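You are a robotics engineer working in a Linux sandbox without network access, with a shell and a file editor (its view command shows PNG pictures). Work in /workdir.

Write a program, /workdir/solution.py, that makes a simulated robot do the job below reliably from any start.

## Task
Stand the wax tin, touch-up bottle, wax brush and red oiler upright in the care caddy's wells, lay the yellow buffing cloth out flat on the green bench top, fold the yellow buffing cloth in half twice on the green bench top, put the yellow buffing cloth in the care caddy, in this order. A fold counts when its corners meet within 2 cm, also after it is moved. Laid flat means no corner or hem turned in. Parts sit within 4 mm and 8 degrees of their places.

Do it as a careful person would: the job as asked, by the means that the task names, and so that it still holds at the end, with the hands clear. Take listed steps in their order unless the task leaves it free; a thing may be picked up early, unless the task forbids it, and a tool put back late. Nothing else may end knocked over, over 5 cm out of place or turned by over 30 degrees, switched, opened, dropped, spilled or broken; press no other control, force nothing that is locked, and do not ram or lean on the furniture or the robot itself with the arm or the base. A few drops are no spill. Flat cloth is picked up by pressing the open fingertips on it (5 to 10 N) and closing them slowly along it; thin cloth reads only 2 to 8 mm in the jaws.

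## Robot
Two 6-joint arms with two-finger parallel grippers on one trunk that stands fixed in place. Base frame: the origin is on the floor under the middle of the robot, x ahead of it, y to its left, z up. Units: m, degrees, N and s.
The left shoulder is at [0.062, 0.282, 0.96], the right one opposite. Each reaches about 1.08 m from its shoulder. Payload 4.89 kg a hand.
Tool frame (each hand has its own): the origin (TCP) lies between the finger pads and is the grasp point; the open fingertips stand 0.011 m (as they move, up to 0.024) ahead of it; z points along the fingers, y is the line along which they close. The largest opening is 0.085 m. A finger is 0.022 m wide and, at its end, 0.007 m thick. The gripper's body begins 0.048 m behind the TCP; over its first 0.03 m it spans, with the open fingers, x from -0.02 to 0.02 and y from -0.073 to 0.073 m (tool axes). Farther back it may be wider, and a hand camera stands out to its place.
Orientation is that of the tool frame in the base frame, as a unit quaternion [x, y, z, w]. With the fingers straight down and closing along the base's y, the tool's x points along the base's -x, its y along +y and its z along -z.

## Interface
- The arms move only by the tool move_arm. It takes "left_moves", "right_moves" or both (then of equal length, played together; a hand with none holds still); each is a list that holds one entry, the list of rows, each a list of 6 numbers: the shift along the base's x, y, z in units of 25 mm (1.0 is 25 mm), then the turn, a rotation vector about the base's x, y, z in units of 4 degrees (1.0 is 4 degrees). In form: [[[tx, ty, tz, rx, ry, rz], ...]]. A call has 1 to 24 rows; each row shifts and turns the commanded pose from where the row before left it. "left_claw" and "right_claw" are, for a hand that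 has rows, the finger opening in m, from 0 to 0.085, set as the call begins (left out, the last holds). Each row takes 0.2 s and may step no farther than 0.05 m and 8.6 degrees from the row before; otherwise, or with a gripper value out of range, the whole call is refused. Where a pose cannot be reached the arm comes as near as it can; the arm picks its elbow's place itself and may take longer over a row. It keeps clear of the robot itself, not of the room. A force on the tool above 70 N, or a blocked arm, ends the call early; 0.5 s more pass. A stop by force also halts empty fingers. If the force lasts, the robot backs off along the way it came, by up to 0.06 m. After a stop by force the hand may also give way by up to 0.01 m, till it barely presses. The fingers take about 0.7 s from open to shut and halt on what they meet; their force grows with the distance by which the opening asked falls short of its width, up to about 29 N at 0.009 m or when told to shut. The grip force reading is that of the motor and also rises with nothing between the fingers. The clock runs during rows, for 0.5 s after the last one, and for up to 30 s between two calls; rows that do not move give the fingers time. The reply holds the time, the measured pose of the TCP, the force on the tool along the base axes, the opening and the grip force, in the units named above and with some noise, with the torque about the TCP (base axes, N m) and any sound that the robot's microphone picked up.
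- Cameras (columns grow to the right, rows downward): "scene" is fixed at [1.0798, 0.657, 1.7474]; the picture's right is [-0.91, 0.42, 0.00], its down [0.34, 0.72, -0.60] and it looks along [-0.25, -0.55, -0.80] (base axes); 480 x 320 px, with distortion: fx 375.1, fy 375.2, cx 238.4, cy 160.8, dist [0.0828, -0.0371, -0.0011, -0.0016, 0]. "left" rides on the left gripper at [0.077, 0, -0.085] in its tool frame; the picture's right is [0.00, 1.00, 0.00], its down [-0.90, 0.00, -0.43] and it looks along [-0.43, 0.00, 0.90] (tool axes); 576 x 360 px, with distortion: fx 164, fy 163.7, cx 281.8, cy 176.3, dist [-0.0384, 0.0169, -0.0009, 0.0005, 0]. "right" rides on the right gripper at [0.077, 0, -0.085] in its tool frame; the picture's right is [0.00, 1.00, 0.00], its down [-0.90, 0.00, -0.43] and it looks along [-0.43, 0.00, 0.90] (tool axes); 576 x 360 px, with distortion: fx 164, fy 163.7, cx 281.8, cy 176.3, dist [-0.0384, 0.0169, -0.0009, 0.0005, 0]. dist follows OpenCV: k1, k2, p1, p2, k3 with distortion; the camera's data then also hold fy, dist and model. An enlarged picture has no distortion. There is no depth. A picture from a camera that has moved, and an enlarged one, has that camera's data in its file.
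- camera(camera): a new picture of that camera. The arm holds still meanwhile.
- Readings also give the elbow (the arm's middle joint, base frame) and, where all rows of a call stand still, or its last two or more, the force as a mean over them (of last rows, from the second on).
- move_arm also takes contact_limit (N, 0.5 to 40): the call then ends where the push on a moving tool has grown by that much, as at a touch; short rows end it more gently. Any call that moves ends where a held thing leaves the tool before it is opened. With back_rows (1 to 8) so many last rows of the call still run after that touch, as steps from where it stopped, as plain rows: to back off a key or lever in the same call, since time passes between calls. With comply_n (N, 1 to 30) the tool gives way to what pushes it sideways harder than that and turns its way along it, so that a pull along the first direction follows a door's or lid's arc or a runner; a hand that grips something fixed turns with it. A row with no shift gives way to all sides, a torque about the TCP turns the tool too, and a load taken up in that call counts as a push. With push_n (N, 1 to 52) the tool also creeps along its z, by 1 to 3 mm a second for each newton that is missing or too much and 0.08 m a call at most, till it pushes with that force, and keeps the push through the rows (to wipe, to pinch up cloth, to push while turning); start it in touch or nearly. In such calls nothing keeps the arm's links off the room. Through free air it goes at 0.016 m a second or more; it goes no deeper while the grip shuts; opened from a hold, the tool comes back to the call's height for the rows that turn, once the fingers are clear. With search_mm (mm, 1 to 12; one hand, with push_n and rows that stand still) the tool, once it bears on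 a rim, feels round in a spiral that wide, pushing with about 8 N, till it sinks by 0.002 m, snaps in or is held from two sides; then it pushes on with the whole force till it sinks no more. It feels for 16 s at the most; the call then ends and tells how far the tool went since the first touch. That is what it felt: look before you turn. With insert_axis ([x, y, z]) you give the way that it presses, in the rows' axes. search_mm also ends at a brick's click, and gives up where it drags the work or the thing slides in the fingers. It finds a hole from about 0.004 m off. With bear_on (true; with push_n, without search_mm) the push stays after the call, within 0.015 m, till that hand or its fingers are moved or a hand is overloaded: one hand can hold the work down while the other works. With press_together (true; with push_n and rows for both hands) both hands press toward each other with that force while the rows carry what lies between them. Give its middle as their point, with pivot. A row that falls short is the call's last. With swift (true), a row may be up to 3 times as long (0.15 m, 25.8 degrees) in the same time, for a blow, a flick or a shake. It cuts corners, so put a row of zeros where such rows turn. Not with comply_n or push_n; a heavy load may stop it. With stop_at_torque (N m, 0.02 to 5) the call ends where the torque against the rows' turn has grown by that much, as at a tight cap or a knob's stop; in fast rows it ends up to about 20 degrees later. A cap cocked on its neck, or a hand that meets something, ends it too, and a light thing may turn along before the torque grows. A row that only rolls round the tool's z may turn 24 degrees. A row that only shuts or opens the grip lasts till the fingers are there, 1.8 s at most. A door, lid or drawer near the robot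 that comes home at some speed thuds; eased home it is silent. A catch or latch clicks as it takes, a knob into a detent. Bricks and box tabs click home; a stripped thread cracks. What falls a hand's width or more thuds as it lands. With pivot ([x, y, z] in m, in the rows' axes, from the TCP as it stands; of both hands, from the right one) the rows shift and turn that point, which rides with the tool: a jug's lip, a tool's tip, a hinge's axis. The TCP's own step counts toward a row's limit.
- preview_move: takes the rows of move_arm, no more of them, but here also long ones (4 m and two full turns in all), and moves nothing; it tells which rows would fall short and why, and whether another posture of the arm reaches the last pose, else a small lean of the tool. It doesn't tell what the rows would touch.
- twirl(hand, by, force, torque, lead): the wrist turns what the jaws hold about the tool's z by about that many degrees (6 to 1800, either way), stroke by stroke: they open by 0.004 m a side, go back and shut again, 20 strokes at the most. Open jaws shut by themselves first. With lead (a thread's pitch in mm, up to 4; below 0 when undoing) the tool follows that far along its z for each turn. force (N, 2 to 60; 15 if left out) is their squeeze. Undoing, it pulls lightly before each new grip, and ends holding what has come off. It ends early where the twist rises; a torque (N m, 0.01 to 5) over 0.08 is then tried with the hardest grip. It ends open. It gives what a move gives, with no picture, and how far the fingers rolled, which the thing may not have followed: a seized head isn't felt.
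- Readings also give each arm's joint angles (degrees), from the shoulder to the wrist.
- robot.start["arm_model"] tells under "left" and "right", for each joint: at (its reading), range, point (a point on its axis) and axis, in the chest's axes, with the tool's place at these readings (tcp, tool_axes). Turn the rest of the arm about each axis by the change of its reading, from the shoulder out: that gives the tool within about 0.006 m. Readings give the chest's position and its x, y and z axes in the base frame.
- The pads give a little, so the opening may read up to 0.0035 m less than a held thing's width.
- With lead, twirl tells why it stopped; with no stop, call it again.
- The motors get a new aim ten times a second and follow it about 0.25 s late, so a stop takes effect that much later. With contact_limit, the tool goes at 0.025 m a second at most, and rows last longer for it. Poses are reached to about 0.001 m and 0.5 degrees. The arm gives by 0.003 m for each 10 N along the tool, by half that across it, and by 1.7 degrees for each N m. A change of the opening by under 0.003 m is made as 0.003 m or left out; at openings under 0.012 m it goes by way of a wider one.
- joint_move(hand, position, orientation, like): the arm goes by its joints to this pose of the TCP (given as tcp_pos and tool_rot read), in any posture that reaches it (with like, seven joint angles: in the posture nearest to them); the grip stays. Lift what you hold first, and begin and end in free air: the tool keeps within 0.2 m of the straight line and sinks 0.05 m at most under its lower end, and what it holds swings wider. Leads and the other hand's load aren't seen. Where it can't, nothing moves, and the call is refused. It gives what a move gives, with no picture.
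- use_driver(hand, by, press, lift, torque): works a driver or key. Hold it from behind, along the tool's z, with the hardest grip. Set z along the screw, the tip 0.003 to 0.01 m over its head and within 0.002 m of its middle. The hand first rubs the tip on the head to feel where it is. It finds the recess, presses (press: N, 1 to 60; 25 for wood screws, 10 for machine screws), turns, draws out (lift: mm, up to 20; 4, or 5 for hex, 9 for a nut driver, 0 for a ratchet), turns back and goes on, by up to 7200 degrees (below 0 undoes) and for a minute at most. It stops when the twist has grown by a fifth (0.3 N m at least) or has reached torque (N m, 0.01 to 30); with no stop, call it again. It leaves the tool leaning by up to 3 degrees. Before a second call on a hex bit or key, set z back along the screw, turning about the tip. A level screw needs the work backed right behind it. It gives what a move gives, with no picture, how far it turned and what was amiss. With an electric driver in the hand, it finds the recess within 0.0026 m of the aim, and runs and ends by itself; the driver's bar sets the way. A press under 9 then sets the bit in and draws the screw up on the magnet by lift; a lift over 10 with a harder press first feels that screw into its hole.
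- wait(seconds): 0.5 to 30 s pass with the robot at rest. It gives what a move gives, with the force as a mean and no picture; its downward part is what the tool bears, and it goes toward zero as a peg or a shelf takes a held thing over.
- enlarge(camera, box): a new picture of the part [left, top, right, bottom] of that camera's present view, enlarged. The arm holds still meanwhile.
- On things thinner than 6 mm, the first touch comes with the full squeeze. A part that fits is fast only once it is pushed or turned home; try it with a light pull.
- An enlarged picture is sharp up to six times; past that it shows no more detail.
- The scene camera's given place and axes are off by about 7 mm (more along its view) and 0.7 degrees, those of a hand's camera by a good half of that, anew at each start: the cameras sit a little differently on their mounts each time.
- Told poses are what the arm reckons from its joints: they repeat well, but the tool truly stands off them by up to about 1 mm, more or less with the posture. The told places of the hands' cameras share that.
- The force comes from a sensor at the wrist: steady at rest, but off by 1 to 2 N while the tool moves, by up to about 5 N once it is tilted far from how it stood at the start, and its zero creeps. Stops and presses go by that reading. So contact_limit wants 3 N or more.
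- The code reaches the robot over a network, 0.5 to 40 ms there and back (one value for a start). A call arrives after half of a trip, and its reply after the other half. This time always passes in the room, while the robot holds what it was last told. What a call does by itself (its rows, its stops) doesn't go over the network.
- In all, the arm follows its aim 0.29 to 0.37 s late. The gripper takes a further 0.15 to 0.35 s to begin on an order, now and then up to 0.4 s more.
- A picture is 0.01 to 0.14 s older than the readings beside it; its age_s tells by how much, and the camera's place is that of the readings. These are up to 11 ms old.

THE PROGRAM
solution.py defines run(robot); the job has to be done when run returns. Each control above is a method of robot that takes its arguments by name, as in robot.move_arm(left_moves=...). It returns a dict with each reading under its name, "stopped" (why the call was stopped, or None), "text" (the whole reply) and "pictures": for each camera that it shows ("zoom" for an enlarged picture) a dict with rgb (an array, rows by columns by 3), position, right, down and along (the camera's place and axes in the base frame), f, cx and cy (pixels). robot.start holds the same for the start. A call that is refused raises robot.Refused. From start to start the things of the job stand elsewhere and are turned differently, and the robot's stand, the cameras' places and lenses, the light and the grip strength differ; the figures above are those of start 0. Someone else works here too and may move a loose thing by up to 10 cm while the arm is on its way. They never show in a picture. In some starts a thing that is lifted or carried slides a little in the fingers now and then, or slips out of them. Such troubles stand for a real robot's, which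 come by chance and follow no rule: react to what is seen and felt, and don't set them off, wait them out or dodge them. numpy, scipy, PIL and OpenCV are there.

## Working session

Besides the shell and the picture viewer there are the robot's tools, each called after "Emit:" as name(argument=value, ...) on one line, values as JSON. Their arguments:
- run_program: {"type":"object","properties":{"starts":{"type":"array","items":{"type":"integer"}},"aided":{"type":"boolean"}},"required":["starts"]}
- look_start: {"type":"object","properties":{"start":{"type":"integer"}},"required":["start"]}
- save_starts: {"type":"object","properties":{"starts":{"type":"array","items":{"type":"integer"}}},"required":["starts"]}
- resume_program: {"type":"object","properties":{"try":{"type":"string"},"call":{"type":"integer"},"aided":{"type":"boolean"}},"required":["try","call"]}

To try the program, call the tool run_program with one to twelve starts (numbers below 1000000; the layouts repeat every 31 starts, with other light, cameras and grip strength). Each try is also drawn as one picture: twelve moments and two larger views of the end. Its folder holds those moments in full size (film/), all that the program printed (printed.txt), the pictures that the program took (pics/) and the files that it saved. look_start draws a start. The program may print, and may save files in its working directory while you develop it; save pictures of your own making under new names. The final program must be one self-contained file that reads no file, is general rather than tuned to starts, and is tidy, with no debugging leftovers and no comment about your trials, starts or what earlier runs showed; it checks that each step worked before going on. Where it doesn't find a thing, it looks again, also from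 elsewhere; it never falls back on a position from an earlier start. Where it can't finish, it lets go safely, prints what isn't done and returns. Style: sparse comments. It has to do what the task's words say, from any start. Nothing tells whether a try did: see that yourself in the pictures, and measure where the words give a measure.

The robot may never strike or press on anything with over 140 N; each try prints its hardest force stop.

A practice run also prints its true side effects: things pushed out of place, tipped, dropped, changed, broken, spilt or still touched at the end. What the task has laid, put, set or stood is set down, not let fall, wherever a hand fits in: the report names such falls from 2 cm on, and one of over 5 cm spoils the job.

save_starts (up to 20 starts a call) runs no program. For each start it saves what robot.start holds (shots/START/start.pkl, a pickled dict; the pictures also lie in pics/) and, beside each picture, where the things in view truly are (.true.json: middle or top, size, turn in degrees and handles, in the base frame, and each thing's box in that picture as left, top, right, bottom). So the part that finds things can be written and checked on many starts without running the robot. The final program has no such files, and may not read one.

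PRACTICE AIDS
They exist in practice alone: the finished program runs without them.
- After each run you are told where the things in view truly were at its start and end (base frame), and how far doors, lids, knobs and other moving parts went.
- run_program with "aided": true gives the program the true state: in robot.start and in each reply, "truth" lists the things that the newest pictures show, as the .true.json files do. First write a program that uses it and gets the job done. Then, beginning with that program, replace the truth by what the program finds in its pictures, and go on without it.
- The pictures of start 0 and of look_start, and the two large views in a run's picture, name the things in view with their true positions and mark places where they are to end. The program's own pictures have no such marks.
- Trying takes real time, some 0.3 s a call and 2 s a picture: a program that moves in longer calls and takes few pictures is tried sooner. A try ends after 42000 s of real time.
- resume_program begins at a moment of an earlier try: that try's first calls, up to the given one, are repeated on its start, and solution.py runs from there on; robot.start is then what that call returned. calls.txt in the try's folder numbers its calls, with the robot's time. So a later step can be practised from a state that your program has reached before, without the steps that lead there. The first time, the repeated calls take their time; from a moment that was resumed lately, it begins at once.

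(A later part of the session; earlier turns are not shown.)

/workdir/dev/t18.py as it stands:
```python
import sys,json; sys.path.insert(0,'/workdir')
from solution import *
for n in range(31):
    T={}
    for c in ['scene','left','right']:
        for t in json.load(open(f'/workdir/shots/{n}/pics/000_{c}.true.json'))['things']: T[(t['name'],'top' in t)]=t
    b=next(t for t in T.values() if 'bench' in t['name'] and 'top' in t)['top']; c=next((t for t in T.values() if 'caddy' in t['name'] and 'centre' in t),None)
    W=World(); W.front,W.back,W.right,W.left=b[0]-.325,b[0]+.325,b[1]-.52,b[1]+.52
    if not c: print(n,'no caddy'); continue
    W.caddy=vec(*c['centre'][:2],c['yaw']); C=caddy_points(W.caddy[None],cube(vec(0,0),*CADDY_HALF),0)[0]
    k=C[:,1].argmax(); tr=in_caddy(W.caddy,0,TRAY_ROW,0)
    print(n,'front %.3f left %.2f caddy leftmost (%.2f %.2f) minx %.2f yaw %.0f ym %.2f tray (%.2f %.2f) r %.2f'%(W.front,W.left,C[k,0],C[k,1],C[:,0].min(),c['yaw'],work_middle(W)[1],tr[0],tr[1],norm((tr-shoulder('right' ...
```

```bash
cd /workdir && cat src/i_fold.py src/z_run.py dev/devlib.py dev/guard2.py dev/att.py dev/cl.sh dev/x12.py
```

```text
# ---------------------------------------------------------------- folding and stowing

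HALF = CLOTH / 2
SPLAY, CARRY_LEAN = 8, 42
SHELF_JAW, BITE, SIDE_INSET = .036, .026, .02
CREEP = .004  # how far the top half draws back as the folded cloth is laid in the tray


def in_order(Q):
    """Corners from the near right one on, anticlockwise."""
    return np.roll(Q, -np.argmin(Q[:, 0] + Q[:, 1]), 0)


def first_fold(rig, Q, jaw=.05):
    """Pinch both ends of the line that halves the cloth, lift it and lay it down with the halves trailing."""
    a, b, c, d = in_order(Q)
    middle, line = above(Q.mean(0), 0), (c + d - a - b) / 2
    poses = {hand: line_pose(rig, hand, middle + s * (line / 2 - .016 * unit(line)), line, jaw) for hand, s in SIDE.items()}
    note('   fold', {h: (p[0][:2].round(2).tolist(), round(attitude(h, p)[0]), round(norm(attitude(h, p)[1]))) for h, p in poses.items()})  #DEV
    for hand, pose in poses.items():
        rig.reach(hand, shifted(pose, .09 * UP), jaw)
    if not press_and_close(rig, poses, jaw):
        raise Trouble('the fold line will not be pinched')
    edge, T = above((rig.world.front, max(caddy_left(rig.world) + .22, .08)), 0), turn(UP, 90 - azimuth(line))
    stops = [edge + (x, 0, z) for x, z in ((-.06, HALF + .025), (.02, HALF - .04), (HALF + .03, .006))]
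    paths = {hand: [(stop + T @ (p - middle), T @ R) for stop in stops] for hand, (p, R) in poses.items()}
    rig.move({hand: [shifted(poses[hand], (HALF + .025) * UP), path[0]] for hand, path in paths.items()}, .12, rest=3)
    show_cloth(rig)  #DEV
    need_hold(rig, *SIDE)
    rig.move({hand: path[1:] for hand, path in paths.items()}, .1)
    let_go(rig, *SIDE, jaw=.03)


def slide(rig, paths, jaw):
    """Press fingertips on the cloth and lead them through poses."""
    for hand, path in paths.items():
        rig.reach(hand, shifted(path[0], .07 * UP), jaw)
    depth = touch_down(rig, {hand: path[0] for hand, path in paths.items()}, jaw)
    rig.move({hand: [shifted(pose, depth[hand]) for pose in path[1:]] for hand, path in paths.items()}, .05, rest=1, push_n=4)
    rig.rise(paths, .1, speed=.15)


def turn_strip(rig, Q):
    """Turn the folded strip end-on to the front edge, its closed side to the left."""
    a, b, c, d = in_order(Q)
    start, slant = Q.mean(0), azimuth(c + d - a - b)
    goal = above((rig.world.front + HALF + .01, max(caddy_left(rig.world) + .14, .06)), 0)
    stops = [(start + (goal - start) * (min(2 * t, 1), t * t, 0), slant + t * (180 - slant)) for t in np.linspace(0, 1, 7)]
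    slide(rig, {'left': [on_cloth(middle + .12 * heading(course), course - 180, 20, .03) for middle, course in stops],
                'right': [pointing('right', middle - .12 * heading(course), course - 180) for middle, course in stops]}, .03)


def level(hand, point, lean, jaw=0.):
    """Fingers closing up and down, pitched to point away from the robot, with the lower one's tip at a point."""
    R = turn(heading(-90), lean) @ tool(-90 * SIDE[hand], SPLAY)
    return point + jaw / 2 * SIDE[hand] * R[:, 1] - tip(jaw) * R[:, 2], R


def feed(rig, corner, aside, overhang, handle):
    """Hold the right hand's lower finger flush with the bench, slide a corner of the cloth onto it and grip."""
    shelf = above((rig.world.front - .004, corner[1] + aside), -.003)
    rig.reach('right', level('right', shelf + (-.06, -.08, .15), 30, SHELF_JAW), SHELF_JAW)
    rig.move({'right': [level('right', shelf + by, 84, SHELF_JAW) for by in (vec(-.05, -.03, .03), vec(-.012, 0, 0))]})
    rig.move({'right': [level('right', shelf, 84, SHELF_JAW)]}, touch=4)
    shift = vec(rig.world.front - overhang - corner[0], 0, 0)
    slide(rig, {'left': [on_cloth(point, 0, 0, .05) for point in (handle, handle + shift)]}, .05)
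    show_cloth(rig)  #DEV
    keep(rig.picture('right', cube(shelf + (0, .04, 0), .06, .1, .04)), tag='level')  #DEV
    rig.still({'right': 0}, 3)
    note('   level grip', rig.width('right'))  #DEV
    need_hold(rig, 'right')
    return shelf[1]


def second_fold(rig, Q):
    """Take the strip's near end by its faces, lay the strip out and bring that end back over it."""
    a, b, c, d = in_order(Q)
    y = feed(rig, a, SIDE_INSET, BITE + .005, (a + d) / 2 + .075 * unit(b - a))
    apart = HALF - 2 * SIDE_INSET
    grip = above((rig.world.front - .004, y + apart), 0)
    rig.move({'left': [level('left', grip + by, lean, .05) for by, lean in
                       ((vec(-.04, .04, .12), 20), (vec(-.05, 0, -.005), 60), (vec(-.03, 0, -.022), 60))]}, claw={'left': .05})
    rig.move({'left': [level('left', grip + (-.003, 0, z), 60, .05) for z in (-.022, 0)]}, .06)
    keep(rig.picture('left', cube(grip - (0, .04, 0), .06, .1, .04)), tag='level')  #DEV
    rig.still({'left': 0}, 3)
    note('   level grip', rig.width('left'))  #DEV
    show_cloth(rig)  #DEV

    def lead(right, along, stops, speed):
        need_hold(rig, *SIDE)
        rig.move({hand: [level(hand, right + (hand == 'left') * apart * along + (x, 0, z), lean) for x, z, lean in stops]
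                  for hand in SIDE}, speed, rest=1)
        show_cloth(rig)  #DEV

    right = above((rig.world.front, y), 0)
    lead(right, heading(90), ((0, .05, 58), (.05, .22, 30), (.05, .34, 25), (-.04, .34, 25)), .15)
    lead(right, heading(90), ((-.04, .26, 25), (.28, .1, 30), (.19, .125, 30)), .13)
    near = {hand: closer_look(rig, hand, Corner(right + (.02, apart / 2 + s * HALF / 2, 0), heading(-45 * s), 90, 0)).point
            for hand, s in SIDE.items()}
    along = unit(near['left'] - near['right'])
    goal = above(near['right'] + (SIDE_INSET - CREEP) * along + (BITE - CREEP) * cross(along, UP), 0)
    lead(goal, along, ((.07, .075, 45), (0, .018, 58)), .08)
    rig.still(dict.fromkeys(SIDE, .02), 3)
    rig.move({hand: [shifted(rig.pose(hand), vec(*by)) for by in ((-.04, 0, .01), (-.04, 0, .08))] for hand in SIDE}, .1)


def turn_stack(rig, Q):
    """Turn the folded cloth till its own four corners, the near right ones, point at the front edge."""
    stack, middle = in_order(Q)[0], Q.mean(0)
    twist = wrap(180 + SPLAY - azimuth(stack - middle))
    goal = above((rig.world.front + norm(stack - middle) + .005, max(middle[1], caddy_left(rig.world) + .13)), 0)
    slide(rig, {'left': [on_cloth(middle, -twist, 0, .07), on_cloth(goal, 0, 0, .07)]}, .07)


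def tray_path(rig, start):
    """The best way from a pose to trail the hanging cloth along a diagonal of the tray and draw back.

    The fingers stay leant to the same side throughout, so that the cloth's weight keeps its layers together.
    """
    middle = in_caddy(rig.world.caddy, 0, TRAY_ROW, FLOOR_Z)
    half = HALF / np.sqrt(2)
    hang = 2 * half - .035
    options = [(abs(wrap(yaw - 180 - radial('right', middle))) / 4 - lean, yaw, lean)
               for yaw in rig.world.caddy[2] + vec(45, 135, 225, 315) for lean in range(10, 41, 5)]
    for _, yaw, last in sorted(options):
        end = middle + (hang - half - .002) * heading(yaw) + .014 * UP
        stops = [(hang - .02, hang + .09, CARRY_LEAN), (hang - .02, hang + .02, CARRY_LEAN), (hang - .06, hang - .04, CARRY_LEAN),
                 (.07, .06, CARRY_LEAN), (0, 0, last), (-.02, .035, last), (-.02, .1, last)]
        path = [(end - back * heading(yaw) + height * UP - tip(0) * R[:, 2], R)
                for back, height, lean in stops for R in [tool(yaw - 90, lean, yaw + 180)]]
        if (reachable('right', path[1], 12) and rig.world.clearance(arm_balls('right', path[4], .03)) > .002
                and not rig.fault(rig.track({'right': path}, .24, {'right': start}), {'right': .03})):
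            note('   tray way %.0f (%.0f) lean %d' % (wrap(yaw - rig.world.caddy[2]), yaw, last))  #DEV
            return path
    raise Trouble('the right hand cannot bring the cloth into the caddy')


def stow(rig, Q):
    """Take the cloth's four corners by their faces and trail it into the tray."""
    stack = Q[np.argmin(Q[:, 0])]
    y = feed(rig, stack, .004, .04, (stack + 3 * Q.mean(0)) / 4)
    rig.park('left')
    rig.move({'right': [level('right', above((rig.world.front + x, y), z), lean) for x, z, lean in
                        ((0, .04, 80), (.03, .14, 50), (.08, .28, CARRY_LEAN))]}, .12)
    show_cloth(rig)  #DEV
    path = tray_path(rig, rig.pose('right'))
    need_hold(rig, 'right')
    rig.move({'right': path[:2]}, .15, rest=3)
    need_hold(rig, 'right')
    rig.move({'right': path[2:5]}, .1)
    show_cloth(rig)  #DEV
    rig.still({'right': .03}, 4)
    rig.move({'right': path[5:]}, .1, skip=['caddy'])
    view = survey(rig, in_caddy(rig.world.caddy, 0, TRAY_ROW, BENCH_Z), .16, 'right')[0]
    P = outline(view, .012)
    note('   in tray %.0f misfit %.1f' % (1000 * rig.world.tray_distance(P).max(), misfit(P, HALF, HALF)))  #DEV
    if rig.world.tray_distance(P).max() > .01 or misfit(P, HALF, HALF) > 3:
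        raise Trouble('the cloth does not lie folded in the tray')


# ---------------------------------------------------------------- the job

# each step with the rectangle that the cloth has to show before it
CLOTH_STEPS = ((first_fold, CLOTH, CLOTH), (turn_strip, HALF, CLOTH), (second_fold, HALF, CLOTH),
               (turn_stack, HALF, HALF), (stow, HALF, HALF))


def fill_wells(rig):
    find_things(rig)
    for name in ITEMS:
        stand_in_well(rig, name)
    del rig.world.posts['cloth']


def cloth_step(rig, step, short, long):
    """Do a step if the cloth has the right shape, and again if a mishap has left it as it lay."""
    before = None
    for _ in range(3):
        P = survey(rig)[1]
        note('STEP', step.__name__, rig.n)  #DEV
        if misfit(P, short, long) > 1.7 or before is not None and bluntness(P, before).max() > .02:
            raise Trouble('the cloth does not lie as it should')
        before = quadrangle(P)
        try:
            return step(rig, before)
        except Trouble as trouble:
            note('TROUBLE', trouble)  #DEV
            give_up_hold(rig)
    raise Trouble('the cloth cannot be folded and stowed')


def fold_and_stow(rig):
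    """Whenever the cloth comes out wrong, begin again by spreading it."""
    for attempt in range(4):
        try:
            if attempt and not within_left_reach(rig):
                fetch(rig)
            spread(rig)
            note('FLAT', rig.n)  #DEV
            for step, short, long in CLOTH_STEPS:
                if step is turn_stack:
                    fill_wells(rig)
                cloth_step(rig, step, short, long)
            note('STOWED', rig.n)  #DEV
            return
        except Trouble as trouble:
            note('TROUBLE', trouble)  #DEV
            last = trouble
            give_up_hold(rig)
    raise last


def within_left_reach(rig):
    with suppress(Trouble):
        P = survey(rig)[1]
        return rig.world.caddy_distance(P).min() > 0 and P[:, 1].mean() > -.08
    return False


def run(robot):
    rig = Rig(robot)
    try:
        for hand in SIDE:
            rig.calibrate(hand)
        fill_wells(rig)
        note('ITEMS DONE', rig.n, rig.now['time_s'])  #DEV
        fold_and_stow(rig)
    except Trouble as trouble:
        missing = [name for name in ITEMS if rig.world.caddy is None or not seated(rig.world, name)]
        print(f'Stopped because {trouble}. Not done:', *[f'standing the {name} in its well;' for name in missing],
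              'folding the cloth and putting it in the caddy.')
    for hand in SIDE:
        with suppress(Trouble):
            rig.park(hand)


import time
_T0=time.time()
def note(*a):
    with open('log.txt','a') as f: f.write(' '.join(map(str,a))+'\n')
Rig.n=0; Rig.truth=None
def trace(rig,control,r):
    rig.n+=1
    if r.get('truth'): rig.truth=r['truth']
    extra=[l for l in r['text'].split('\n') if not l.startswith(('time_s','left_','right_','chest','left joints','right joints','taken','stops so far')) and 'times; it has' not in l and 'as much as was asked' not in l]
    if extra: note('   !',rig.n,control,' | '.join(extra)[:260])
def true(rig,name,key='centre'):
    return next((t for t in rig.truth or [] if name in t['name'] and key in t),None)
_K=[0]
def keep(view,marks=(),line=None,tag=''):
    im=view.rgb[...,::-1].copy()
    if line is not None: cv2.polylines(im,[view.px(line).round().astype(np.int32)],True,(255,0,255),1)
    for c in marks:
        a,b=view.px(np.array([c.point,c.point+.02*c.inward])).round().astype(int); cv2.line(im,tuple(a),tuple(b),(255,0,0),1,cv2.LINE_AA); cv2.putText(im,'%.1f'%c.flaw,tuple(a+(4,-4)),0,.5,(255,255,255),1,cv2.LINE_AA)
    _K[0]+=1; cv2.imwrite('v%02d_%s.jpg'%(_K[0],tag),im)
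def show_cloth(rig,view=None,P=None):
    if view is not None: keep(view,corners_of(view,P)[:5],None,'survey')
    elif rig.truth: rig.picture('scene')
    t=true(rig,'cloth')
    if t: note('   cloth',[[round(1000*x) for x in (c[0],c[1],c[2]-.74)] for c in t['own_corners']],t['lies_open'],'top',round(1000*(t['top_z']-.74)),'t=%.0f/%.0f'%(rig.now['time_s'],time.time()-_T0))
def show_corner(rig,hand,view,c):
    keep(view,[c],None,hand); t=true(rig,'cloth'); s=''
    if t:
        C=np.array(t['own_corners']); k=np.argmin(norm(C-c.point)); s='true %d off %s'%(k,((C[k]-c.point)*1000).round())
    note('   corner',hand,c.point[:2].round(3),'az %.0f angle %.0f flaw %.1f'%(azimuth(c.inward),c.angle,c.flaw),s)
def true_world(rig):
    rig.picture('scene'); W=rig.world; b=true(rig,'bench','top')['top']; c=true(rig,'caddy')
    W.front,W.back,W.right,W.left=b[0]-.325,b[0]+.325,b[1]-.52,b[1]+.52; W.caddy=vec(*c['centre'][:2],c['yaw'])
    for n,r,h,u in (('tin',.028,.041,-.0747),('bottle',.018,.086,-.0075),('brush',.013,.083,.0451),('oiler',.011,.084,.0911)):
        W.posts[n]=[(*in_caddy(W.caddy,u,WELL_ROW,0)[:2],r,FLOOR_Z+h)]
import pickle
_V=[]
def save(kind,rig,view,**k):
    _V.append(0); pickle.dump(dict(kind=kind,view=dict(view.__dict__),truth=rig.truth,poses={h:(*rig.pose(h),rig.width(h)) for h in SIDE},**k),open('d%02d.pkl'%len(_V),'wb'))
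def off_truth(rig,name,foot):
    t=true(rig,name); return '' if not t else 'true '+str(((vec(*t['centre'][:2],t['foot_top_z'][0])-foot)*1000).round(1))

_run=run
def run(robot):
    try: _run(robot)
    except Exception:
        import traceback; note('CRASH',traceback.format_exc())
    note('real %.0f'%(time.time()-_T0))

def attach(robot):
    rig=Rig(robot); rig.lens={}
    for h in ('scene','left','right'): rig.lens[h]=robot.camera(camera=h)['pictures'][h]
    rig.now=robot.wait(seconds=.5); true_world(rig)
    free=[h for h in SIDE if rig.width(h)>.03]
    if free: rig.rise(free,.12); rig.still({h:.085 for h in free},4)
    for h in free: rig.calibrate(h)
    for h in SIDE:
        v=View(rig.lens[h]); T=v.tints().reshape(-1,3); g=T[(T[:,0]<-.1)&(T[:,1]<-.02)&(T[:,1]>-.4)&(T[:,2]>3.6)]
        rig.green[h]=np.median(g,0)
    note('ITEMS DONE',work_middle(rig.world),rig.green['left'].round(2),rig.green['right'].round(2)); return rig
def own(rig):
    rig.picture('scene'); return np.array(true(rig,'cloth')['own_corners'])
#!/bin/bash
# cl.sh RUN [starts]: compact cloth log
cd /workdir; r=$1; shift
for d in $(if [ $# -gt 0 ]; then for s in $@; do echo runs/${r}_start$s; done; else ls -d runs/${r}_*; fi); do echo -n "== ${d##*t}"; sed -n '/ITEMS DONE/,$p' $d/log.txt | python3 -c "
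import sys,re,itertools,math
last=gap='';C=None
def spread(step):
    d=lambda i,j:math.dist(C[i],C[j])
    if step in('turn_strip','second_fold'): return '%d,%d'%tuple(sorted(min(([d(0,1),d(2,3)],[d(0,3),d(1,2)]),key=sum)))
    return '%d'%max(d(i,j) for i,j in itertools.combinations(range(4),2)) if step!='first_fold' else ''
for l in sys.stdin:
    l=l.strip(); w=l.split()
    if not w: continue
    if w[0]=='cloth': last=re.search(r'\]\] ([\d.]+)',l).group(1); C=eval(l[6:l.index(']]')+2])
    elif w[0]=='ROUND': print('\n R%s@%s o%s'%(w[1],w[3],last),end=' ')
    elif w[0]=='FLAT': print('\n FLAT o'+last,end=' ')
    elif w[0]=='STEP': print('>'+w[1][:7]+'@'+w[2],C and spread(w[1]),end=' ')
    elif w[0]=='STOWED': print('STOWED',C and spread(''),end=' ')
    elif w[0]=='shape': print(re.sub(r'[.\s]+(?=[\s\]])','',l[6:]).replace('. ',' ').replace('blunt ','b').replace('skew ','s').replace('area 0','a').replace('area ','a'),end=' ') if float(w[-1])>.85 or ${SHAPES:-0} else 0
    elif w[0]=='hangs': print('H'+w[1][2:],end=' ')
    elif w[0]=='taut': print('T'+w[1][2:],end=' ')
    elif w[0]=='lay': print(w[1],end=' ')
    elif w[0]=='brush': print('B',end=' ')
    elif w[0]=='pinch': print('/'.join(w[i][0]+'%.0f'%(1000*float(w[i+1])) for i in range(1,len(w),4)),end=' ')
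    elif w[0]=='flaws': m=re.search(r'pairs \[(\(.*?\))',l); print(m.group(1).replace(' ','') if m else '',end=' ')
    elif w[0]=='TROUBLE' or 'Trouble:' in l or 'Error' in l: print('!'+re.sub('stopped in |the ','',l[8:])[:52],end=' ')
    elif w[0]=='level': print('g%.1f'%(1000*float(w[2])),end=' ')
    elif w[0] in('real','in'): print(l,end=' ')
print()"; done

def run(robot):
    rig=attach(robot); W=rig.world; name='red oiler'; h='right'
    W.posts={}
    for n in list(ITEMS)[:3]: W.place(n,well(W,n))
    t=true(rig,'oiler'); W.place(name,above(rig.pose(h)[0]*0+t['centre'],0))
    plan=Plan(0,'right',15,.027,41.4,56.7)
    old=Rig.call
    def call(self,control,**k):
        if control!='move_arm': return old(self,control,**k)
        rows=k['right_moves'][0]
        for i in range(0,len(rows),5):
            r=old(self,control,**dict(k,right_moves=[rows[i:i+5]]))
            p,R=self.pose(h); keep(self.picture(h,cube(p,.04,.04,.06)),tag='snap'); t=true(self,'oiler')
            note('row',i,p.round(3),'w %.4f F %.0f'%(self.width(h),self.now['right_finger_force']),t and ((vec(*t['centre'])-p)*1000).round(),t and t.get('foot_top_z'),t and t.get('tilt'),true(self,'caddy') and true(self,'caddy')['centre'])
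        return r
    Rig.call=call
    bring(rig,name,plan,well(W,name))
```

```bash
cd /workdir && ls runs | grep 030 && bash dev/cl.sh 030 94 101 103 107 108 116 120 | cut -c1-420
```

```text
030_start101
030_start103
030_start107
030_start108
030_start110
030_start115
030_start116
030_start117
030_start120
030_start122
030_start123
030_start94
== 94
 R0@96 o0.16  l3 H300 r3 H391 l2 T398 l2 T232 away 
 R1@167 o0.66 (5.7,0.75) l2 r4 T287 toward !cloth is not in view !cloth is not in view !cloth is not in view !cloth is not in view !cloth is not in view !cloth is not in view !cloth is not in view !cloth is not in view !cloth is not in view !cloth is not in view !cloth is not in view !cloth does not lie flat !cloth is not in view !cloth is not in view !cloth is not in view real 1119 
== 101
 R0@97 o0.2  l4 H287 r2 H385 l3 T322 l2 T236 away 
 R1@167 o0.83 (1.2,0.67) l6 r2 T274 toward [336 335 338 336] b16 s1 a.999 B 
 R2@213 o1.0 [337 335 338 336] b17 s0 a1.000 (0.9,0.62) l3 r2 T275 away [338 319 336 314] b21 s5 a.941 B B 
 R3@253 o0.96 [339 319 336 318] b7 s2 a.951 (1.5,0.66) l6 r2 T268 toward 
 R4@290 o1.0 [335 336 338 338] b4 s2 a1.006 
 FLAT o1.0 >first_f@292  [334 336 338 338] b4 s2 a1.005 l3/r3 >turn_st@309 7,15 >second_@322 3,16 g2.3 g2.3 >turn_st@360 13 >stow@368 14 g4.2 in tray -12 misfit 1.1 STOWED 16 real 1925 
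== 103
 R0@97 o0.17  l6 H201 r6 H351 l4 H350 r4 H344 l5 T385 l3 T211 away 
 R1@206 o0.48  l5 H399 r4 T420 l3 T210 away 
 R2@258 o0.77 (4.6,0.66) l3 r3 T265 toward 
 R3@295 o1.0 [334 335 336 336] b3 s5 a.997 
 FLAT o1.0 >first_f@297  [334 335 336 336] b3 s5 a.996 l3/r3 >turn_st@314 3,9 >second_@327 3,10 g2.4 g2.4 >turn_st@365 12 >stow@373 13 g4.4 in tray -13 misfit 1.0 STOWED 14 real 2327 
== 107
 R0@119 o0.15  l8 H192 r7 H380 l7 T336 !end of cloth is not to be seen 
 R1@178 o0.27  l4 H413 r4 T397 !arms would meet at [0.68 0.03 0.85] 
 R2@219 o0.27  l4 H301 r4 H384 l3 T380 l8 T224 away 
 R3@290 o0.64 (7.2,0.79) l4 r3 T310 toward !cloth is not in view !cloth is not in view !cloth is not in view !cloth is not in view !cloth is not in view !cloth is not in view !cloth is not in view !cloth is not in view !cloth is not in view !cloth does not lie flat !cloth is not in view !cloth is not in view !cloth is not in view real 2013 
== 108
 R0@81 o0.16  l5 H246 r5 H375 l3 T367 l4 T264 away 
 R1@152 o0.35  l4 H221 r4 H341 l2 H410 r3 T406 l4 T202 away 
 R2@243 o0.71 (3.3,0.65) l3 r4 T270 toward [336 330 334 336] b15 s8 a.987 B 
 R3@289 o1.0 [335 330 334 335] b14 s8 a.983 (0.2,0.61) l2 r2 T279 away 
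 R4@315 o0.97 [334 315 335 319] b6 s5 a.942 (1.2,0.62) l3 r2 T267 toward 
 R5@352 o1.0 [334 337 337 337] b3 s4 a1.004 
 FLAT o1.0 >first_f@354  [334 337 337 337] b3 s4 a1.004 l3/r3 >turn_st@371 21,41 !cloth does not lie as it should 
 R0@378 o0.49  l3 H401 r2 T418 l4 T243 away 
 R1@430 o0.83 (3.8,0.66) l6 r2 T253 toward 
 R2@467 o0.97 [331 336 308 339] b8 s1 a.957 (1.4,0.61) l3 r4 T250 away 
 R3@493 o0.86 [345 306 306 296] b12 s16 a.860 (1.4,0.64) l5 r2 T280 toward [337 335 337 336] b11 s6 a1.000 B 
 R4@539 o1.0 [337 336 336 334] b10 s8 a.999 (1.0,0.62) l4 r2 T277 away [336 317 335 318] b8 s7 a.944 B 
 R5@574 o0.97 [336 318 335 318] b3 s8 a.945 (0.7,0.61) l2 r6 T269 toward 
 R6@611 o1.0 [340 337 336 337] b3 s1 a1.009 
 FLAT o1.0 >first_f@613  [340 337 335 337] b3 s1 a1.008 l3/r2 >turn_st@630 3,13 >second_@643 2,14 g2.4 g4.4 >turn_st@681 8 >stow@689 9 g4.4 in tray -13 misfit 0.6 STOWED 6 real 3902 
== 116
 R0@79 o0.18  l9 H261 r2 H349 l4 H359 r3 H347 l3 T391 !end of cloth is not to be seen 
 R1@177 o0.47  l4 H413 r6 T371 l4 T209 away 
 R2@229 o0.63 (8.8,0.79) l7 r3 T326 l3 T231 away 
 R3@272 o0.88 [326 276 338 315] b8 s32 a.871 (1.3,0.63) l2 r2 T265 toward 
 R4@309 o1.0 [337 338 335 336] b3 s6 a1.003 
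 FLAT o1.0 >first_f@311  [337 338 334 336] b3 s6 a1.001 l6/r5 >turn_st@328 2,22 >second_@341 2,20 g2.9 g2.4 >turn_st@379 10 >stow@387 10 g4.4 in tray -11 misfit 1.1 STOWED 12 real 2366 
== 120
 R0@83 o0.18  l4 H359 r3 H402 l3 T387 l3 T199 away 
 R1@154 o0.8 (1.3,0.62) l3 r6 T226 toward 
 R2@191 o0.86 [293 335 283 335] b3 s2 a.856 (1.3,0.62) l3 r6 T224 away 
 R3@217 o0.8 (1.0,0.64) l4 r8 T246 toward 
 R4@254 o0.89 [337 277 338 307] b7 s23 a.872 (1.4,0.61) l3 r3 T240 away 
 R5@280 o0.87 (0.9,0.61) l3 r5 T242 toward 
 R6@317 o0.91 [338 303 336 298] b4 s2 a.897 (0.8,0.62) l3 r7 T242 away 
 R7@343 o0.85 (0.9,0.62) l7 r4 T244 toward 
 R8@380 o0.92 [301 338 301 337] b4 s2 a.900 (1.3,0.62) l7 r4 T244 away 
 R9@406 o0.87 (1.0,0.61) l3 r8 !row 2 (right hand): held thing left tool; commanded  
 R10@429 o0.59  l6 H301 r3 H335 l3 H378 r4 T385 l4 T231 away 
 R11@519 o0.71 (2.5,0.69) l3 r3 T264 toward !cloth does not lie flat [336 332 318 337] b9 s36 a.965 B 
 R0@570 o0.98 [337 332 317 337] b9 s36 a.965 (1.3,0.63) l3 r8 T272 toward 
 R1@607 o1.0 [336 337 334 335] b5 s6 a.996 
 FLAT o1.0 >first_f@609  [335 336 334 334] b5 s6 a.992 l3/r3 >turn_st@626 4,8 >second_@639 4,7 g2.6 g3.2 >turn_st@677 11 >stow@685 9 g4.5 in tray -16 misfit 1.0 STOWED 10 real 3907 
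```

```bash
cd /workdir && bash dev/cl.sh 030 117 122 | cut -c1-200 | head -42; cat dev/mont.py; python3 dev/t18.py | head -40
```

```text
== 117
 R0@85 o0.15  l12 H262 r11 H296 l7 !row 3 (left hand): held thing left tool; commanded p 
 R1@136 o0.36  l14 H332 r4 H382 l2 T391 l2 T220 away 
 R2@207 o0.84 (9.5,0.66) l4 r2 T246 toward 
 R3@247 o0.94 [333 308 333 319] b12 s18 a.924 (4.5,0.92) l2 r2 T263 away 
 R4@273 o0.91 [313 311 319 326] b3 s13 a.897 (0.7,0.61) l2 r2 T262 toward [338 313 323 339] b12 s24 a.943 B B 
 R5@324 o0.98 [341 339 313 324] b12 s25 a.949 (3.1,0.93) l2 r3 T266 away 
 R6@350 o0.95 [317 335 317 331] b3 s3 a.936 (-0.2,0.61) l2 r2 T281 toward 
 R7@387 o1.0 [336 331 331 333] b5 s8 a.981 
 FLAT o1.0 >first_f@389  [336 331 332 334] b4 s8 a.983 l3/r4 >turn_st@406 3,7 >second_@419 4,7 g2.9 g3.2 !touch-up bottle is not to be seen !touch-up bottle is not where it was !touch-up bottle is not
 R0@550 o0.28  !left hand cannot get at corner at [0.62 0.19 0.74] 
 R1@555 o0.28  !left hand cannot get at corner at [0.78 0.19 0.74] 
 R2@560 o0.28  !left hand cannot get at corner at [0.78 0.02 0.74] 
 R3@565 o0.28  !left hand cannot get at corner at [0.62 0.02 0.74] 
 R4@570 o0.28  !left hand cannot get at corner at [0.78 0.19 0.74] 
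 R5@575 o0.28  !left hand cannot get at corner at [0.78 0.19 0.74] 
 R6@580 o0.28  !left hand cannot get at corner at [0.78 0.02 0.74] 
 R7@585 o0.28  !left hand cannot get at corner at [0.78 0.02 0.74] 
 R8@590 o0.28  !left hand cannot get at corner at [0.62 0.2  0.74] 
 R9@595 o0.28  !left hand cannot get at corner at [0.62 0.19 0.74] 
 R10@600 o0.28  !left hand cannot get at corner at [0.78 0.02 0.74] 
 R11@605 o0.28  !left hand cannot get at corner at [0.62 0.02 0.74] !cloth does not lie flat 
 R0@614 o0.28  !left hand cannot get at corner at [0.62 0.2  0.74] 
 R1@619 o0.28  !left hand cannot get at corner at [0.62 0.2  0.74] 
 R2@624 o0.28  !left hand cannot get at corner at [0.78 0.02 0.74] 
 R3@629 o0.28  !left hand cannot get at corner at [0.62 0.02 0.74] 
 R4@634 o0.28  !left hand cannot get at corner at [0.62 0.2  0.74] 
 R5@639 o0.28  !left hand cannot get at corner at [0.78 0.19 0.74] 
 R6@644 o0.28  !left hand cannot get at corner at [0.78 0.02 0.74] 
 R7@649 o0.28  !left hand cannot get at corner at [0.62 0.02 0.74] 
 R8@654 o0.28  !left hand cannot get at corner at [0.78 0.19 0.74] 
 R9@659 o0.28  !left hand cannot get at corner at [0.78 0.19 0.74] 
 R10@664 o0.28  !left hand cannot get at corner at [0.62 0.02 0.74] 
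 R11@669 o0.28  !left hand cannot get at corner at [0.78 0.02 0.74] !cloth does not lie flat 
 R0@678 o0.28  !left hand cannot get at corner at [0.78 0.19 0.74] 
 R1@683 o0.28  !left hand cannot get at corner at [0.78 0.19 0.74] 
 R2@688 o0.28  !left hand cannot get at corner at [0.78 0.02 0.74] 
 R3@693 o0.28  !left hand cannot get at corner at [0.62 0.02 0.74] 
 R4@698 o0.28  !left hand cannot get at corner at [0.78 0.19 0.74] 
 R5@703 o0.28  !left hand cannot get at corner at [0.78 0.19 0.74] 
 R6@708 o0.28  !left hand cannot get at corner at [0.78 0.02 0.74] 
 R7@713 o0.28  !left hand cannot get at corner at [0.62 0.02 0.74] 
import sys,cv2,numpy as np,os
def mont(files,cols=3,out='/workdir/dev/m.png',W=576,H=360):
    ims=[]
    for f in files:
        im=cv2.imread(f) if isinstance(f,str) else f
        s=min(W/im.shape[1],H/im.shape[0])
        im=cv2.resize(im,None,fx=s,fy=s,interpolation=cv2.INTER_AREA if s<1 else cv2.INTER_CUBIC)
        c=np.zeros((H,W,3),np.uint8); c[:min(H,im.shape[0]),:min(W,im.shape[1])]=im[:H,:W]
        if isinstance(f,str): cv2.putText(c,os.path.basename(f)[:-4],(4,16),0,0.5,(255,255,0),1,cv2.LINE_AA)
        ims.append(c)
    while len(ims)%cols: ims.append(np.zeros((H,W,3),np.uint8))
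    cv2.imwrite(out,np.vstack([np.hstack(ims[i:i+cols]) for i in range(0,len(ims),cols)]))
if __name__=='__main__':
    a=sys.argv[1:]
    cols=int(a[0]); W=int(a[1]); mont(a[2:],cols,W=W,H=int(W*0.65))
0 front 0.595 left 0.49 caddy leftmost (0.76 -0.08) minx 0.72 yaw 78 ym 0.18 tray (0.92 -0.23) r 0.88
1 front 0.595 left 0.49 caddy leftmost (0.91 -0.06) minx 0.72 yaw -41 ym 0.20 tray (0.87 -0.27) r 0.83
2 front 0.645 left 0.45 caddy leftmost (1.00 -0.13) minx 0.78 yaw -176 ym 0.13 tray (0.90 -0.25) r 0.85
3 front 0.595 left 0.40 caddy leftmost (0.82 -0.06) minx 0.64 yaw -145 ym 0.20 tray (0.79 -0.22) r 0.76
4 front 0.595 left 0.40 caddy leftmost (0.77 -0.11) minx 0.75 yaw 84 ym 0.15 tray (0.94 -0.24) r 0.90
5 front 0.595 left 0.40 caddy leftmost (0.81 -0.07) minx 0.67 yaw 152 ym 0.19 tray (0.85 -0.22) r 0.82
6 front 0.595 left 0.40 caddy leftmost (0.83 -0.05) minx 0.69 yaw 152 ym 0.20 tray (0.87 -0.21) r 0.84
7 front 0.595 left 0.40 caddy leftmost (0.89 -0.18) minx 0.72 yaw -139 ym 0.11 tray (0.88 -0.34) r 0.82
8 front 0.595 left 0.40 caddy leftmost (0.88 -0.20) minx 0.73 yaw -30 ym 0.11 tray (0.89 -0.41) r 0.83
9 front 0.595 left 0.40 caddy leftmost (0.93 -0.03) minx 0.75 yaw 37 ym 0.20 tray (0.96 -0.24) r 0.91
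10 front 0.595 left 0.40 caddy leftmost (0.83 -0.18) minx 0.65 yaw -36 ym 0.11 tray (0.81 -0.40) r 0.75
11 front 0.595 left 0.45 caddy leftmost (0.72 -0.13) minx 0.72 yaw 89 ym 0.13 tray (0.91 -0.24) r 0.86
12 front 0.595 left 0.40 caddy leftmost (0.68 -0.16) minx 0.68 yaw 90 ym 0.11 tray (0.87 -0.28) r 0.82
13 front 0.595 left 0.40 caddy leftmost (0.86 -0.01) minx 0.63 yaw 131 ym 0.20 tray (0.85 -0.17) r 0.82
14 front 0.595 left 0.40 caddy leftmost (0.76 -0.18) minx 0.65 yaw -119 ym 0.11 tray (0.80 -0.34) r 0.74
15 front 0.595 left 0.40 caddy leftmost (0.86 -0.24) minx 0.68 yaw -37 ym 0.11 tray (0.84 -0.46) r 0.78
16 front 0.595 left 0.40 caddy leftmost (1.03 -0.26) minx 0.75 yaw 113 ym 0.11 tray (0.97 -0.40) r 0.91
17 front 0.595 left 0.40 caddy leftmost (1.04 -0.14) minx 0.74 yaw -89 ym 0.12 tray (0.85 -0.25) r 0.81
18 front 0.595 left 0.40 caddy leftmost (0.88 -0.21) minx 0.66 yaw 133 ym 0.11 tray (0.87 -0.37) r 0.82
19 front 0.595 left 0.40 caddy leftmost (0.88 -0.18) minx 0.80 yaw 164 ym 0.11 tray (0.96 -0.32) r 0.90
20 front 0.595 left 0.45 caddy leftmost (0.92 -0.03) minx 0.74 yaw 143 ym 0.23 tray (0.94 -0.19) r 0.91
21 front 0.595 left 0.40 caddy leftmost (0.72 -0.19) minx 0.71 yaw 89 ym 0.11 tray (0.90 -0.31) r 0.85
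22 front 0.595 left 0.40 caddy leftmost (1.02 -0.21) minx 0.80 yaw 9 ym 0.11 tray (0.94 -0.41) r 0.88
23 front 0.595 left 0.40 caddy leftmost (0.82 -0.23) minx 0.67 yaw 48 ym 0.11 tray (0.89 -0.43) r 0.83
24 front 0.595 left 0.40 caddy leftmost (0.98 -0.03) minx 0.77 yaw -165 ym 0.20 tray (0.90 -0.16) r 0.88
25 front 0.595 left 0.45 caddy leftmost (0.77 -0.04) minx 0.65 yaw 157 ym 0.22 tray (0.83 -0.19) r 0.80
26 front 0.595 left 0.40 caddy leftmost (0.93 -0.05) minx 0.75 yaw -145 ym 0.20 tray (0.91 -0.21) r 0.87
27 front 0.595 left 0.40 caddy leftmost (0.69 -0.21) minx 0.63 yaw -104 ym 0.11 tray (0.77 -0.35) r 0.71
28 front 0.595 left 0.40 caddy leftmost (0.90 -0.05) minx 0.71 yaw -41 ym 0.20 tray (0.86 -0.27) r 0.82
29 front 0.645 left 0.40 caddy leftmost (0.77 -0.11) minx 0.74 yaw -97 ym 0.15 tray (0.87 -0.24) r 0.83
30 front 0.595 left 0.40 caddy leftmost (0.80 -0.15) minx 0.66 yaw -29 ym 0.11 tray (0.81 -0.37) r 0.75
```

```bash
cd /workdir && bash dev/cl.sh 030 122 | cut -c1-160 | head -14; ls runs/030_start120 | tr '\n' ' ' | cut -c1-1500; python3 dev/mont.py 4 400 $(ls runs/030_start120/v*_survey.jpg | head -12)
```

```text
== 122
 R0@81 o0.18  l4 H288 r2 H425 l4 T389 l3 T256 away 
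 R1@151 o0.66 (6.2,0.82) l2 r3 T422 l7 T222 away 
 R2@195 o0.84 (4.2,0.71) l2 r2 T263 toward 
 R3@235 o0.94 [337 287 336 326] b6 s23 a.908 (1.6,0.64) l2 r2 T281 away 
 R4@261 o0.79 (-0.6,0.72) l3 r2 T277 toward 
 R5@301 o0.89 (1.6,0.64) l2 r0 r2 T277 away 
 R6@335 o0.76 (-0.0,0.72) l2 r3 T274 toward 
 R7@375 o0.85 (2.6,0.91) l2 r3 T278 away 
 R8@401 o0.95 [333 320 337 320] b4 s4 a.953 (-0.2,0.66) l2 r2 T273 toward 
 R9@441 o0.94 [346 263 337 347] b11 s52 a.909 (2.3,0.93) l2 r2 T266 away [345 328 316 335] b10 s19 a.962 B 
 R10@474 o0.98 [344 328 316 335] b10 s19 a.963 (0.0,0.66) l3 r2 T271 toward !right hand did not arrive 
 R11@516 o0.85 (3.2,0.91) l2 r2 T298 away !cloth does not lie flat 
 R0@547 o0.71 (-0.3,0.74) l3 r2 T277 toward 
calls.txt d01.pkl d02.pkl d03.pkl d04.pkl d05.pkl d06.pkl d07.pkl d08.pkl d09.pkl d10.pkl d11.pkl d12.pkl d13.pkl d14.pkl d15.pkl d16.pkl d17.pkl d18.pkl d19.pkl d20.pkl d21.pkl d22.pkl d23.pkl d24.pkl d25.pkl d26.pkl d27.pkl d28.pkl film film.png log.txt pics printed.txt solution.py v01_survey.jpg v02_left.jpg v03_tip.jpg v04_right.jpg v05_tip.jpg v06_left.jpg v07_tip.jpg v08_left.jpg v09_survey.jpg v10_left.jpg v11_right.jpg v12_survey.jpg v13_survey.jpg v14_left.jpg v15_right.jpg v16_survey.jpg v17_left.jpg v18_right.jpg v19_survey.jpg v20_survey.jpg v21_left.jpg v22_right.jpg v23_survey.jpg v24_left.jpg v25_right.jpg v26_survey.jpg v27_survey.jpg v28_left.jpg v29_right.jpg v30_survey.jpg v31_left.jpg v32_right.jpg v33_survey.jpg v34_survey.jpg v35_left.jpg v36_right.jpg v37_survey.jpg v38_left.jpg v39_right.jpg v40_survey.jpg v41_left.jpg v42_tip.jpg v43_right.jpg v44_tip.jpg v45_left.jpg v46_tip.jpg v47_right.jpg v48_tip.jpg v49_left.jpg v50_survey.jpg v51_left.jpg v52_right.jpg v53_survey.jpg v54_survey.jpg v55_survey.jpg v56_survey.jpg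 v57_left.jpg v58_right.jpg v59_survey.jpg v60_survey.jpg v61_survey.jpg v62_survey.jpg v63_survey.jpg v64_level.jpg v65_level.jpg v66_left.jpg v67_right.jpg v68_survey.jpg v69_survey.jpg v70_level.jpg v71_survey.jpg 
```

View /workdir/dev/m.png

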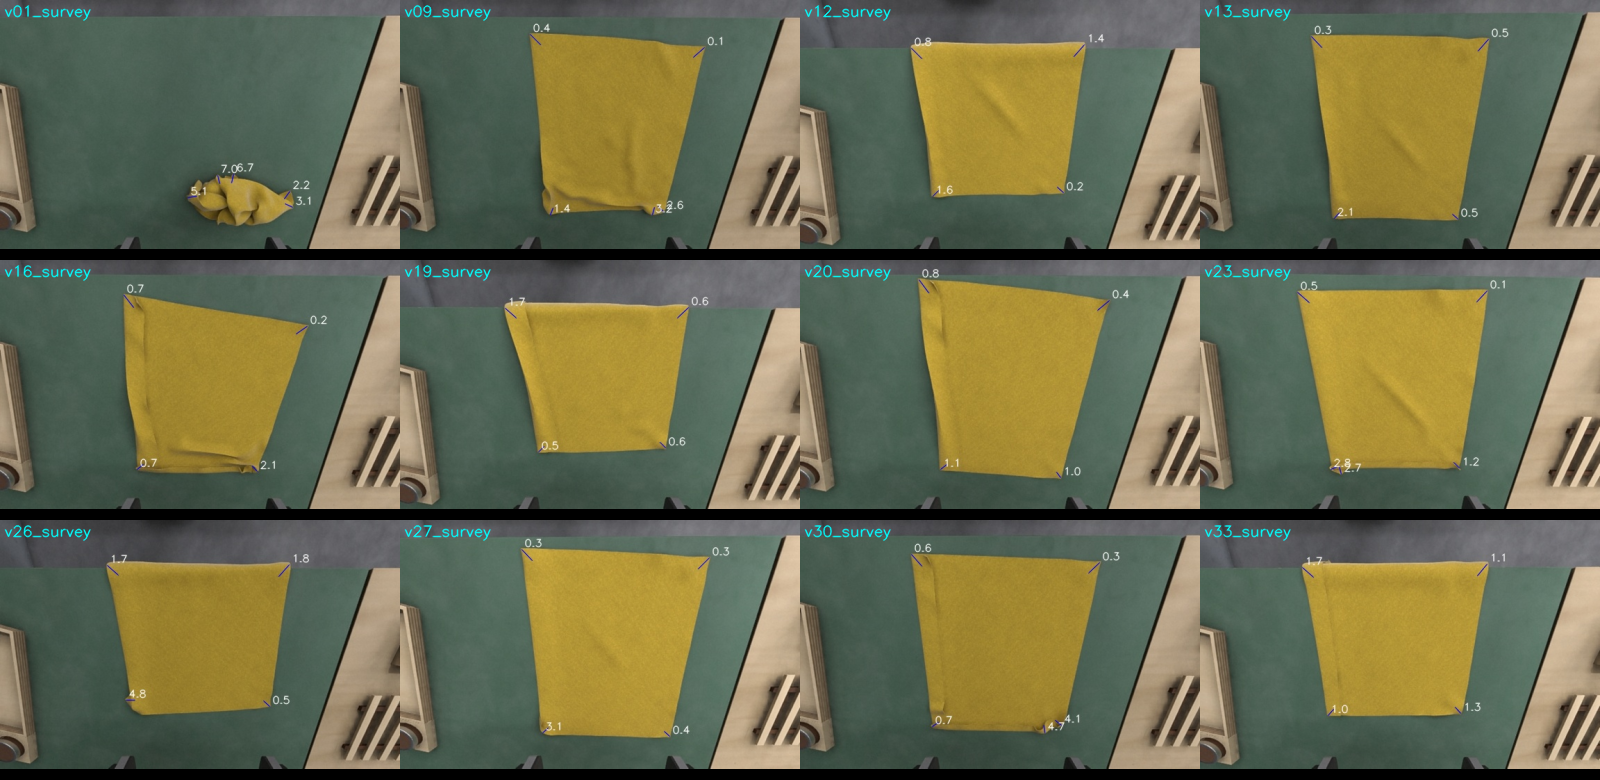

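```bash
cd /workdir && python3 dev/mont.py 4 400 $(ls runs/030_start122/v*_survey.jpg | sort -V | sed -n 3,18p); sed -n '/ROUND 3 /,/ROUND 6 /p' runs/030_start122/log.txt | head -50 | cut -c1-170
```

```text
ROUND 3 call 235
   shape [337. 287. 336. 326.] blunt 6 skew 23 area 0.908
   flaws [0.4, 0.5, 1.0, 1.0] pairs [(1.6, 0.64), (2.3, 0.94)]
   corner left [0.64  0.312] az -47 angle 87 flaw 0.7 true 0 off [ -4.  -1. -14.]
   pinch left 0.0022 lean 0
   corner right [ 0.634 -0.02 ] az 33 angle 85 flaw 3.7 true 1 off [ -7.  14. -48.]
   pinch right 0.0019 lean 0
   taut 0.281 0.0022 0.0019 yaws -91 74 F -2.8 2.4
   cloth [[804, 320, 339], [792, 14, 290], [792, -19, 107], [825, 272, 67]] 0.11 top 365 t=426/1489
   lay away
   cloth [[948, 315, 4], [922, 6, 11], [757, -80, 1], [681, 250, 1]] 0.77 top 25 t=433/1528
   cloth [[948, 312, 2], [911, 13, 12], [757, -80, 1], [681, 250, 1]] 0.79 top 24 t=444/1549
ROUND 4 call 261
   shape [306. 343. 238. 330.] blunt 20 skew 44 area 0.793
   flaws [0.1, 0.2, 1.5, 5.1, 6.0] pairs [(-0.6, 0.72), (3.7, 0.83), (9.3, 0.81)]
   corner left [0.681 0.252] az -34 angle 89 flaw 0.3 true 3 off [-0. -2. -1.]
   pinch left 0.0030 lean 0
   corner right [ 0.746 -0.076] az 62 angle 88 flaw 0.2 true 2 off [ 0. -1. -1.]
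   pinch right 0.0022 lean 0
   taut 0.277 0.0022 0.0022 yaws -88 96 F -1.4 1.3
   cloth [[830, 322, 53], [823, -3, 48], [804, -17, 344], [807, 308, 345]] 0.06 top 365 t=468/1637
   lay toward
   cloth [[890, 333, 1], [908, -2, 1], [593, -15, 4], [593, 294, -7]] 0.91 top 20 t=476/1675
   cloth [[888, 333, 1], [906, -2, 1], [635, -21, -69], [639, 311, -82]] 0.79 top 6 t=488/1689
   cloth [[934, 328, 1], [928, -3, 1], [638, -6, -49], [632, 326, -40]] 0.89 top 7 t=509/1716
ROUND 5 call 301
   shape [287. 335. 280. 333.] blunt 2 skew 8 area 0.841
   flaws [0.8, 0.9, 1.2, 1.4] pairs [(1.6, 0.64), (3.3, 0.93)]
   corner left [0.641 0.329] az -48 angle 93 flaw 0.8 true 3 off [ -9.  -3. -42.]
   pinch left 0.0019 lean 0
   corner right [ 0.642 -0.011] az 58 angle 75 flaw 3.3 true 2 off [  5.   8. -54.]
   pinch right 0.0000 lean 0
   corner right [ 0.645 -0.006] az 50 angle 90 flaw 0.6 true 2 off [  6.   7. -67.]
   pinch right 0.0022 lean 0
   taut 0.277 0.0019 0.0022 yaws -94 93 F -3.0 1.1
   cloth [[819, 302, 95], [826, -18, 116], [804, -14, 282], [812, 314, 301]] 0.07 top 365 t=548/1870
   lay away
   cloth [[711, 300, 1], [740, -35, 9], [899, -18, 3], [917, 314, 3]] 0.73 top 26 t=555/1895
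   cloth [[711, 302, 1], [734, -30, 9], [887, -14, 3], [916, 313, 2]] 0.76 top 17 t=568/1912
ROUND 6 call 335
ROUND 3 call 653
   shape [343. 270. 339. 353.] blunt 15 skew 49 area 0.926
   flaws [0.6, 0.7, 0.7, 1.6] pairs [(2.2, 0.65), (2.5, 0.94)]
   corner left [0.653 0.358] az -60 angle 92 flaw 0.2 true 0 off [-0. -2. -1.]
   ! 659 move_arm stopped in row 1 (left hand): the held thing left the tool; the commanded pose is now the measured one
   pinch left 0.0022 lean 0
   corner right [0.64  0.018] az 38 angle 101 flaw 0.9 true 1 off [ -3.  18. -65.]
   pinch right 0.0019 lean 0
   taut 0.289 0.0022 0.0019 yaws -105 84 F -2.7 2.2
   cloth [[811, 321, 351], [791, 3, 288], [832, -39, 116], [825, 239, 65]] 0.13 top 366 t=1145/3556
```

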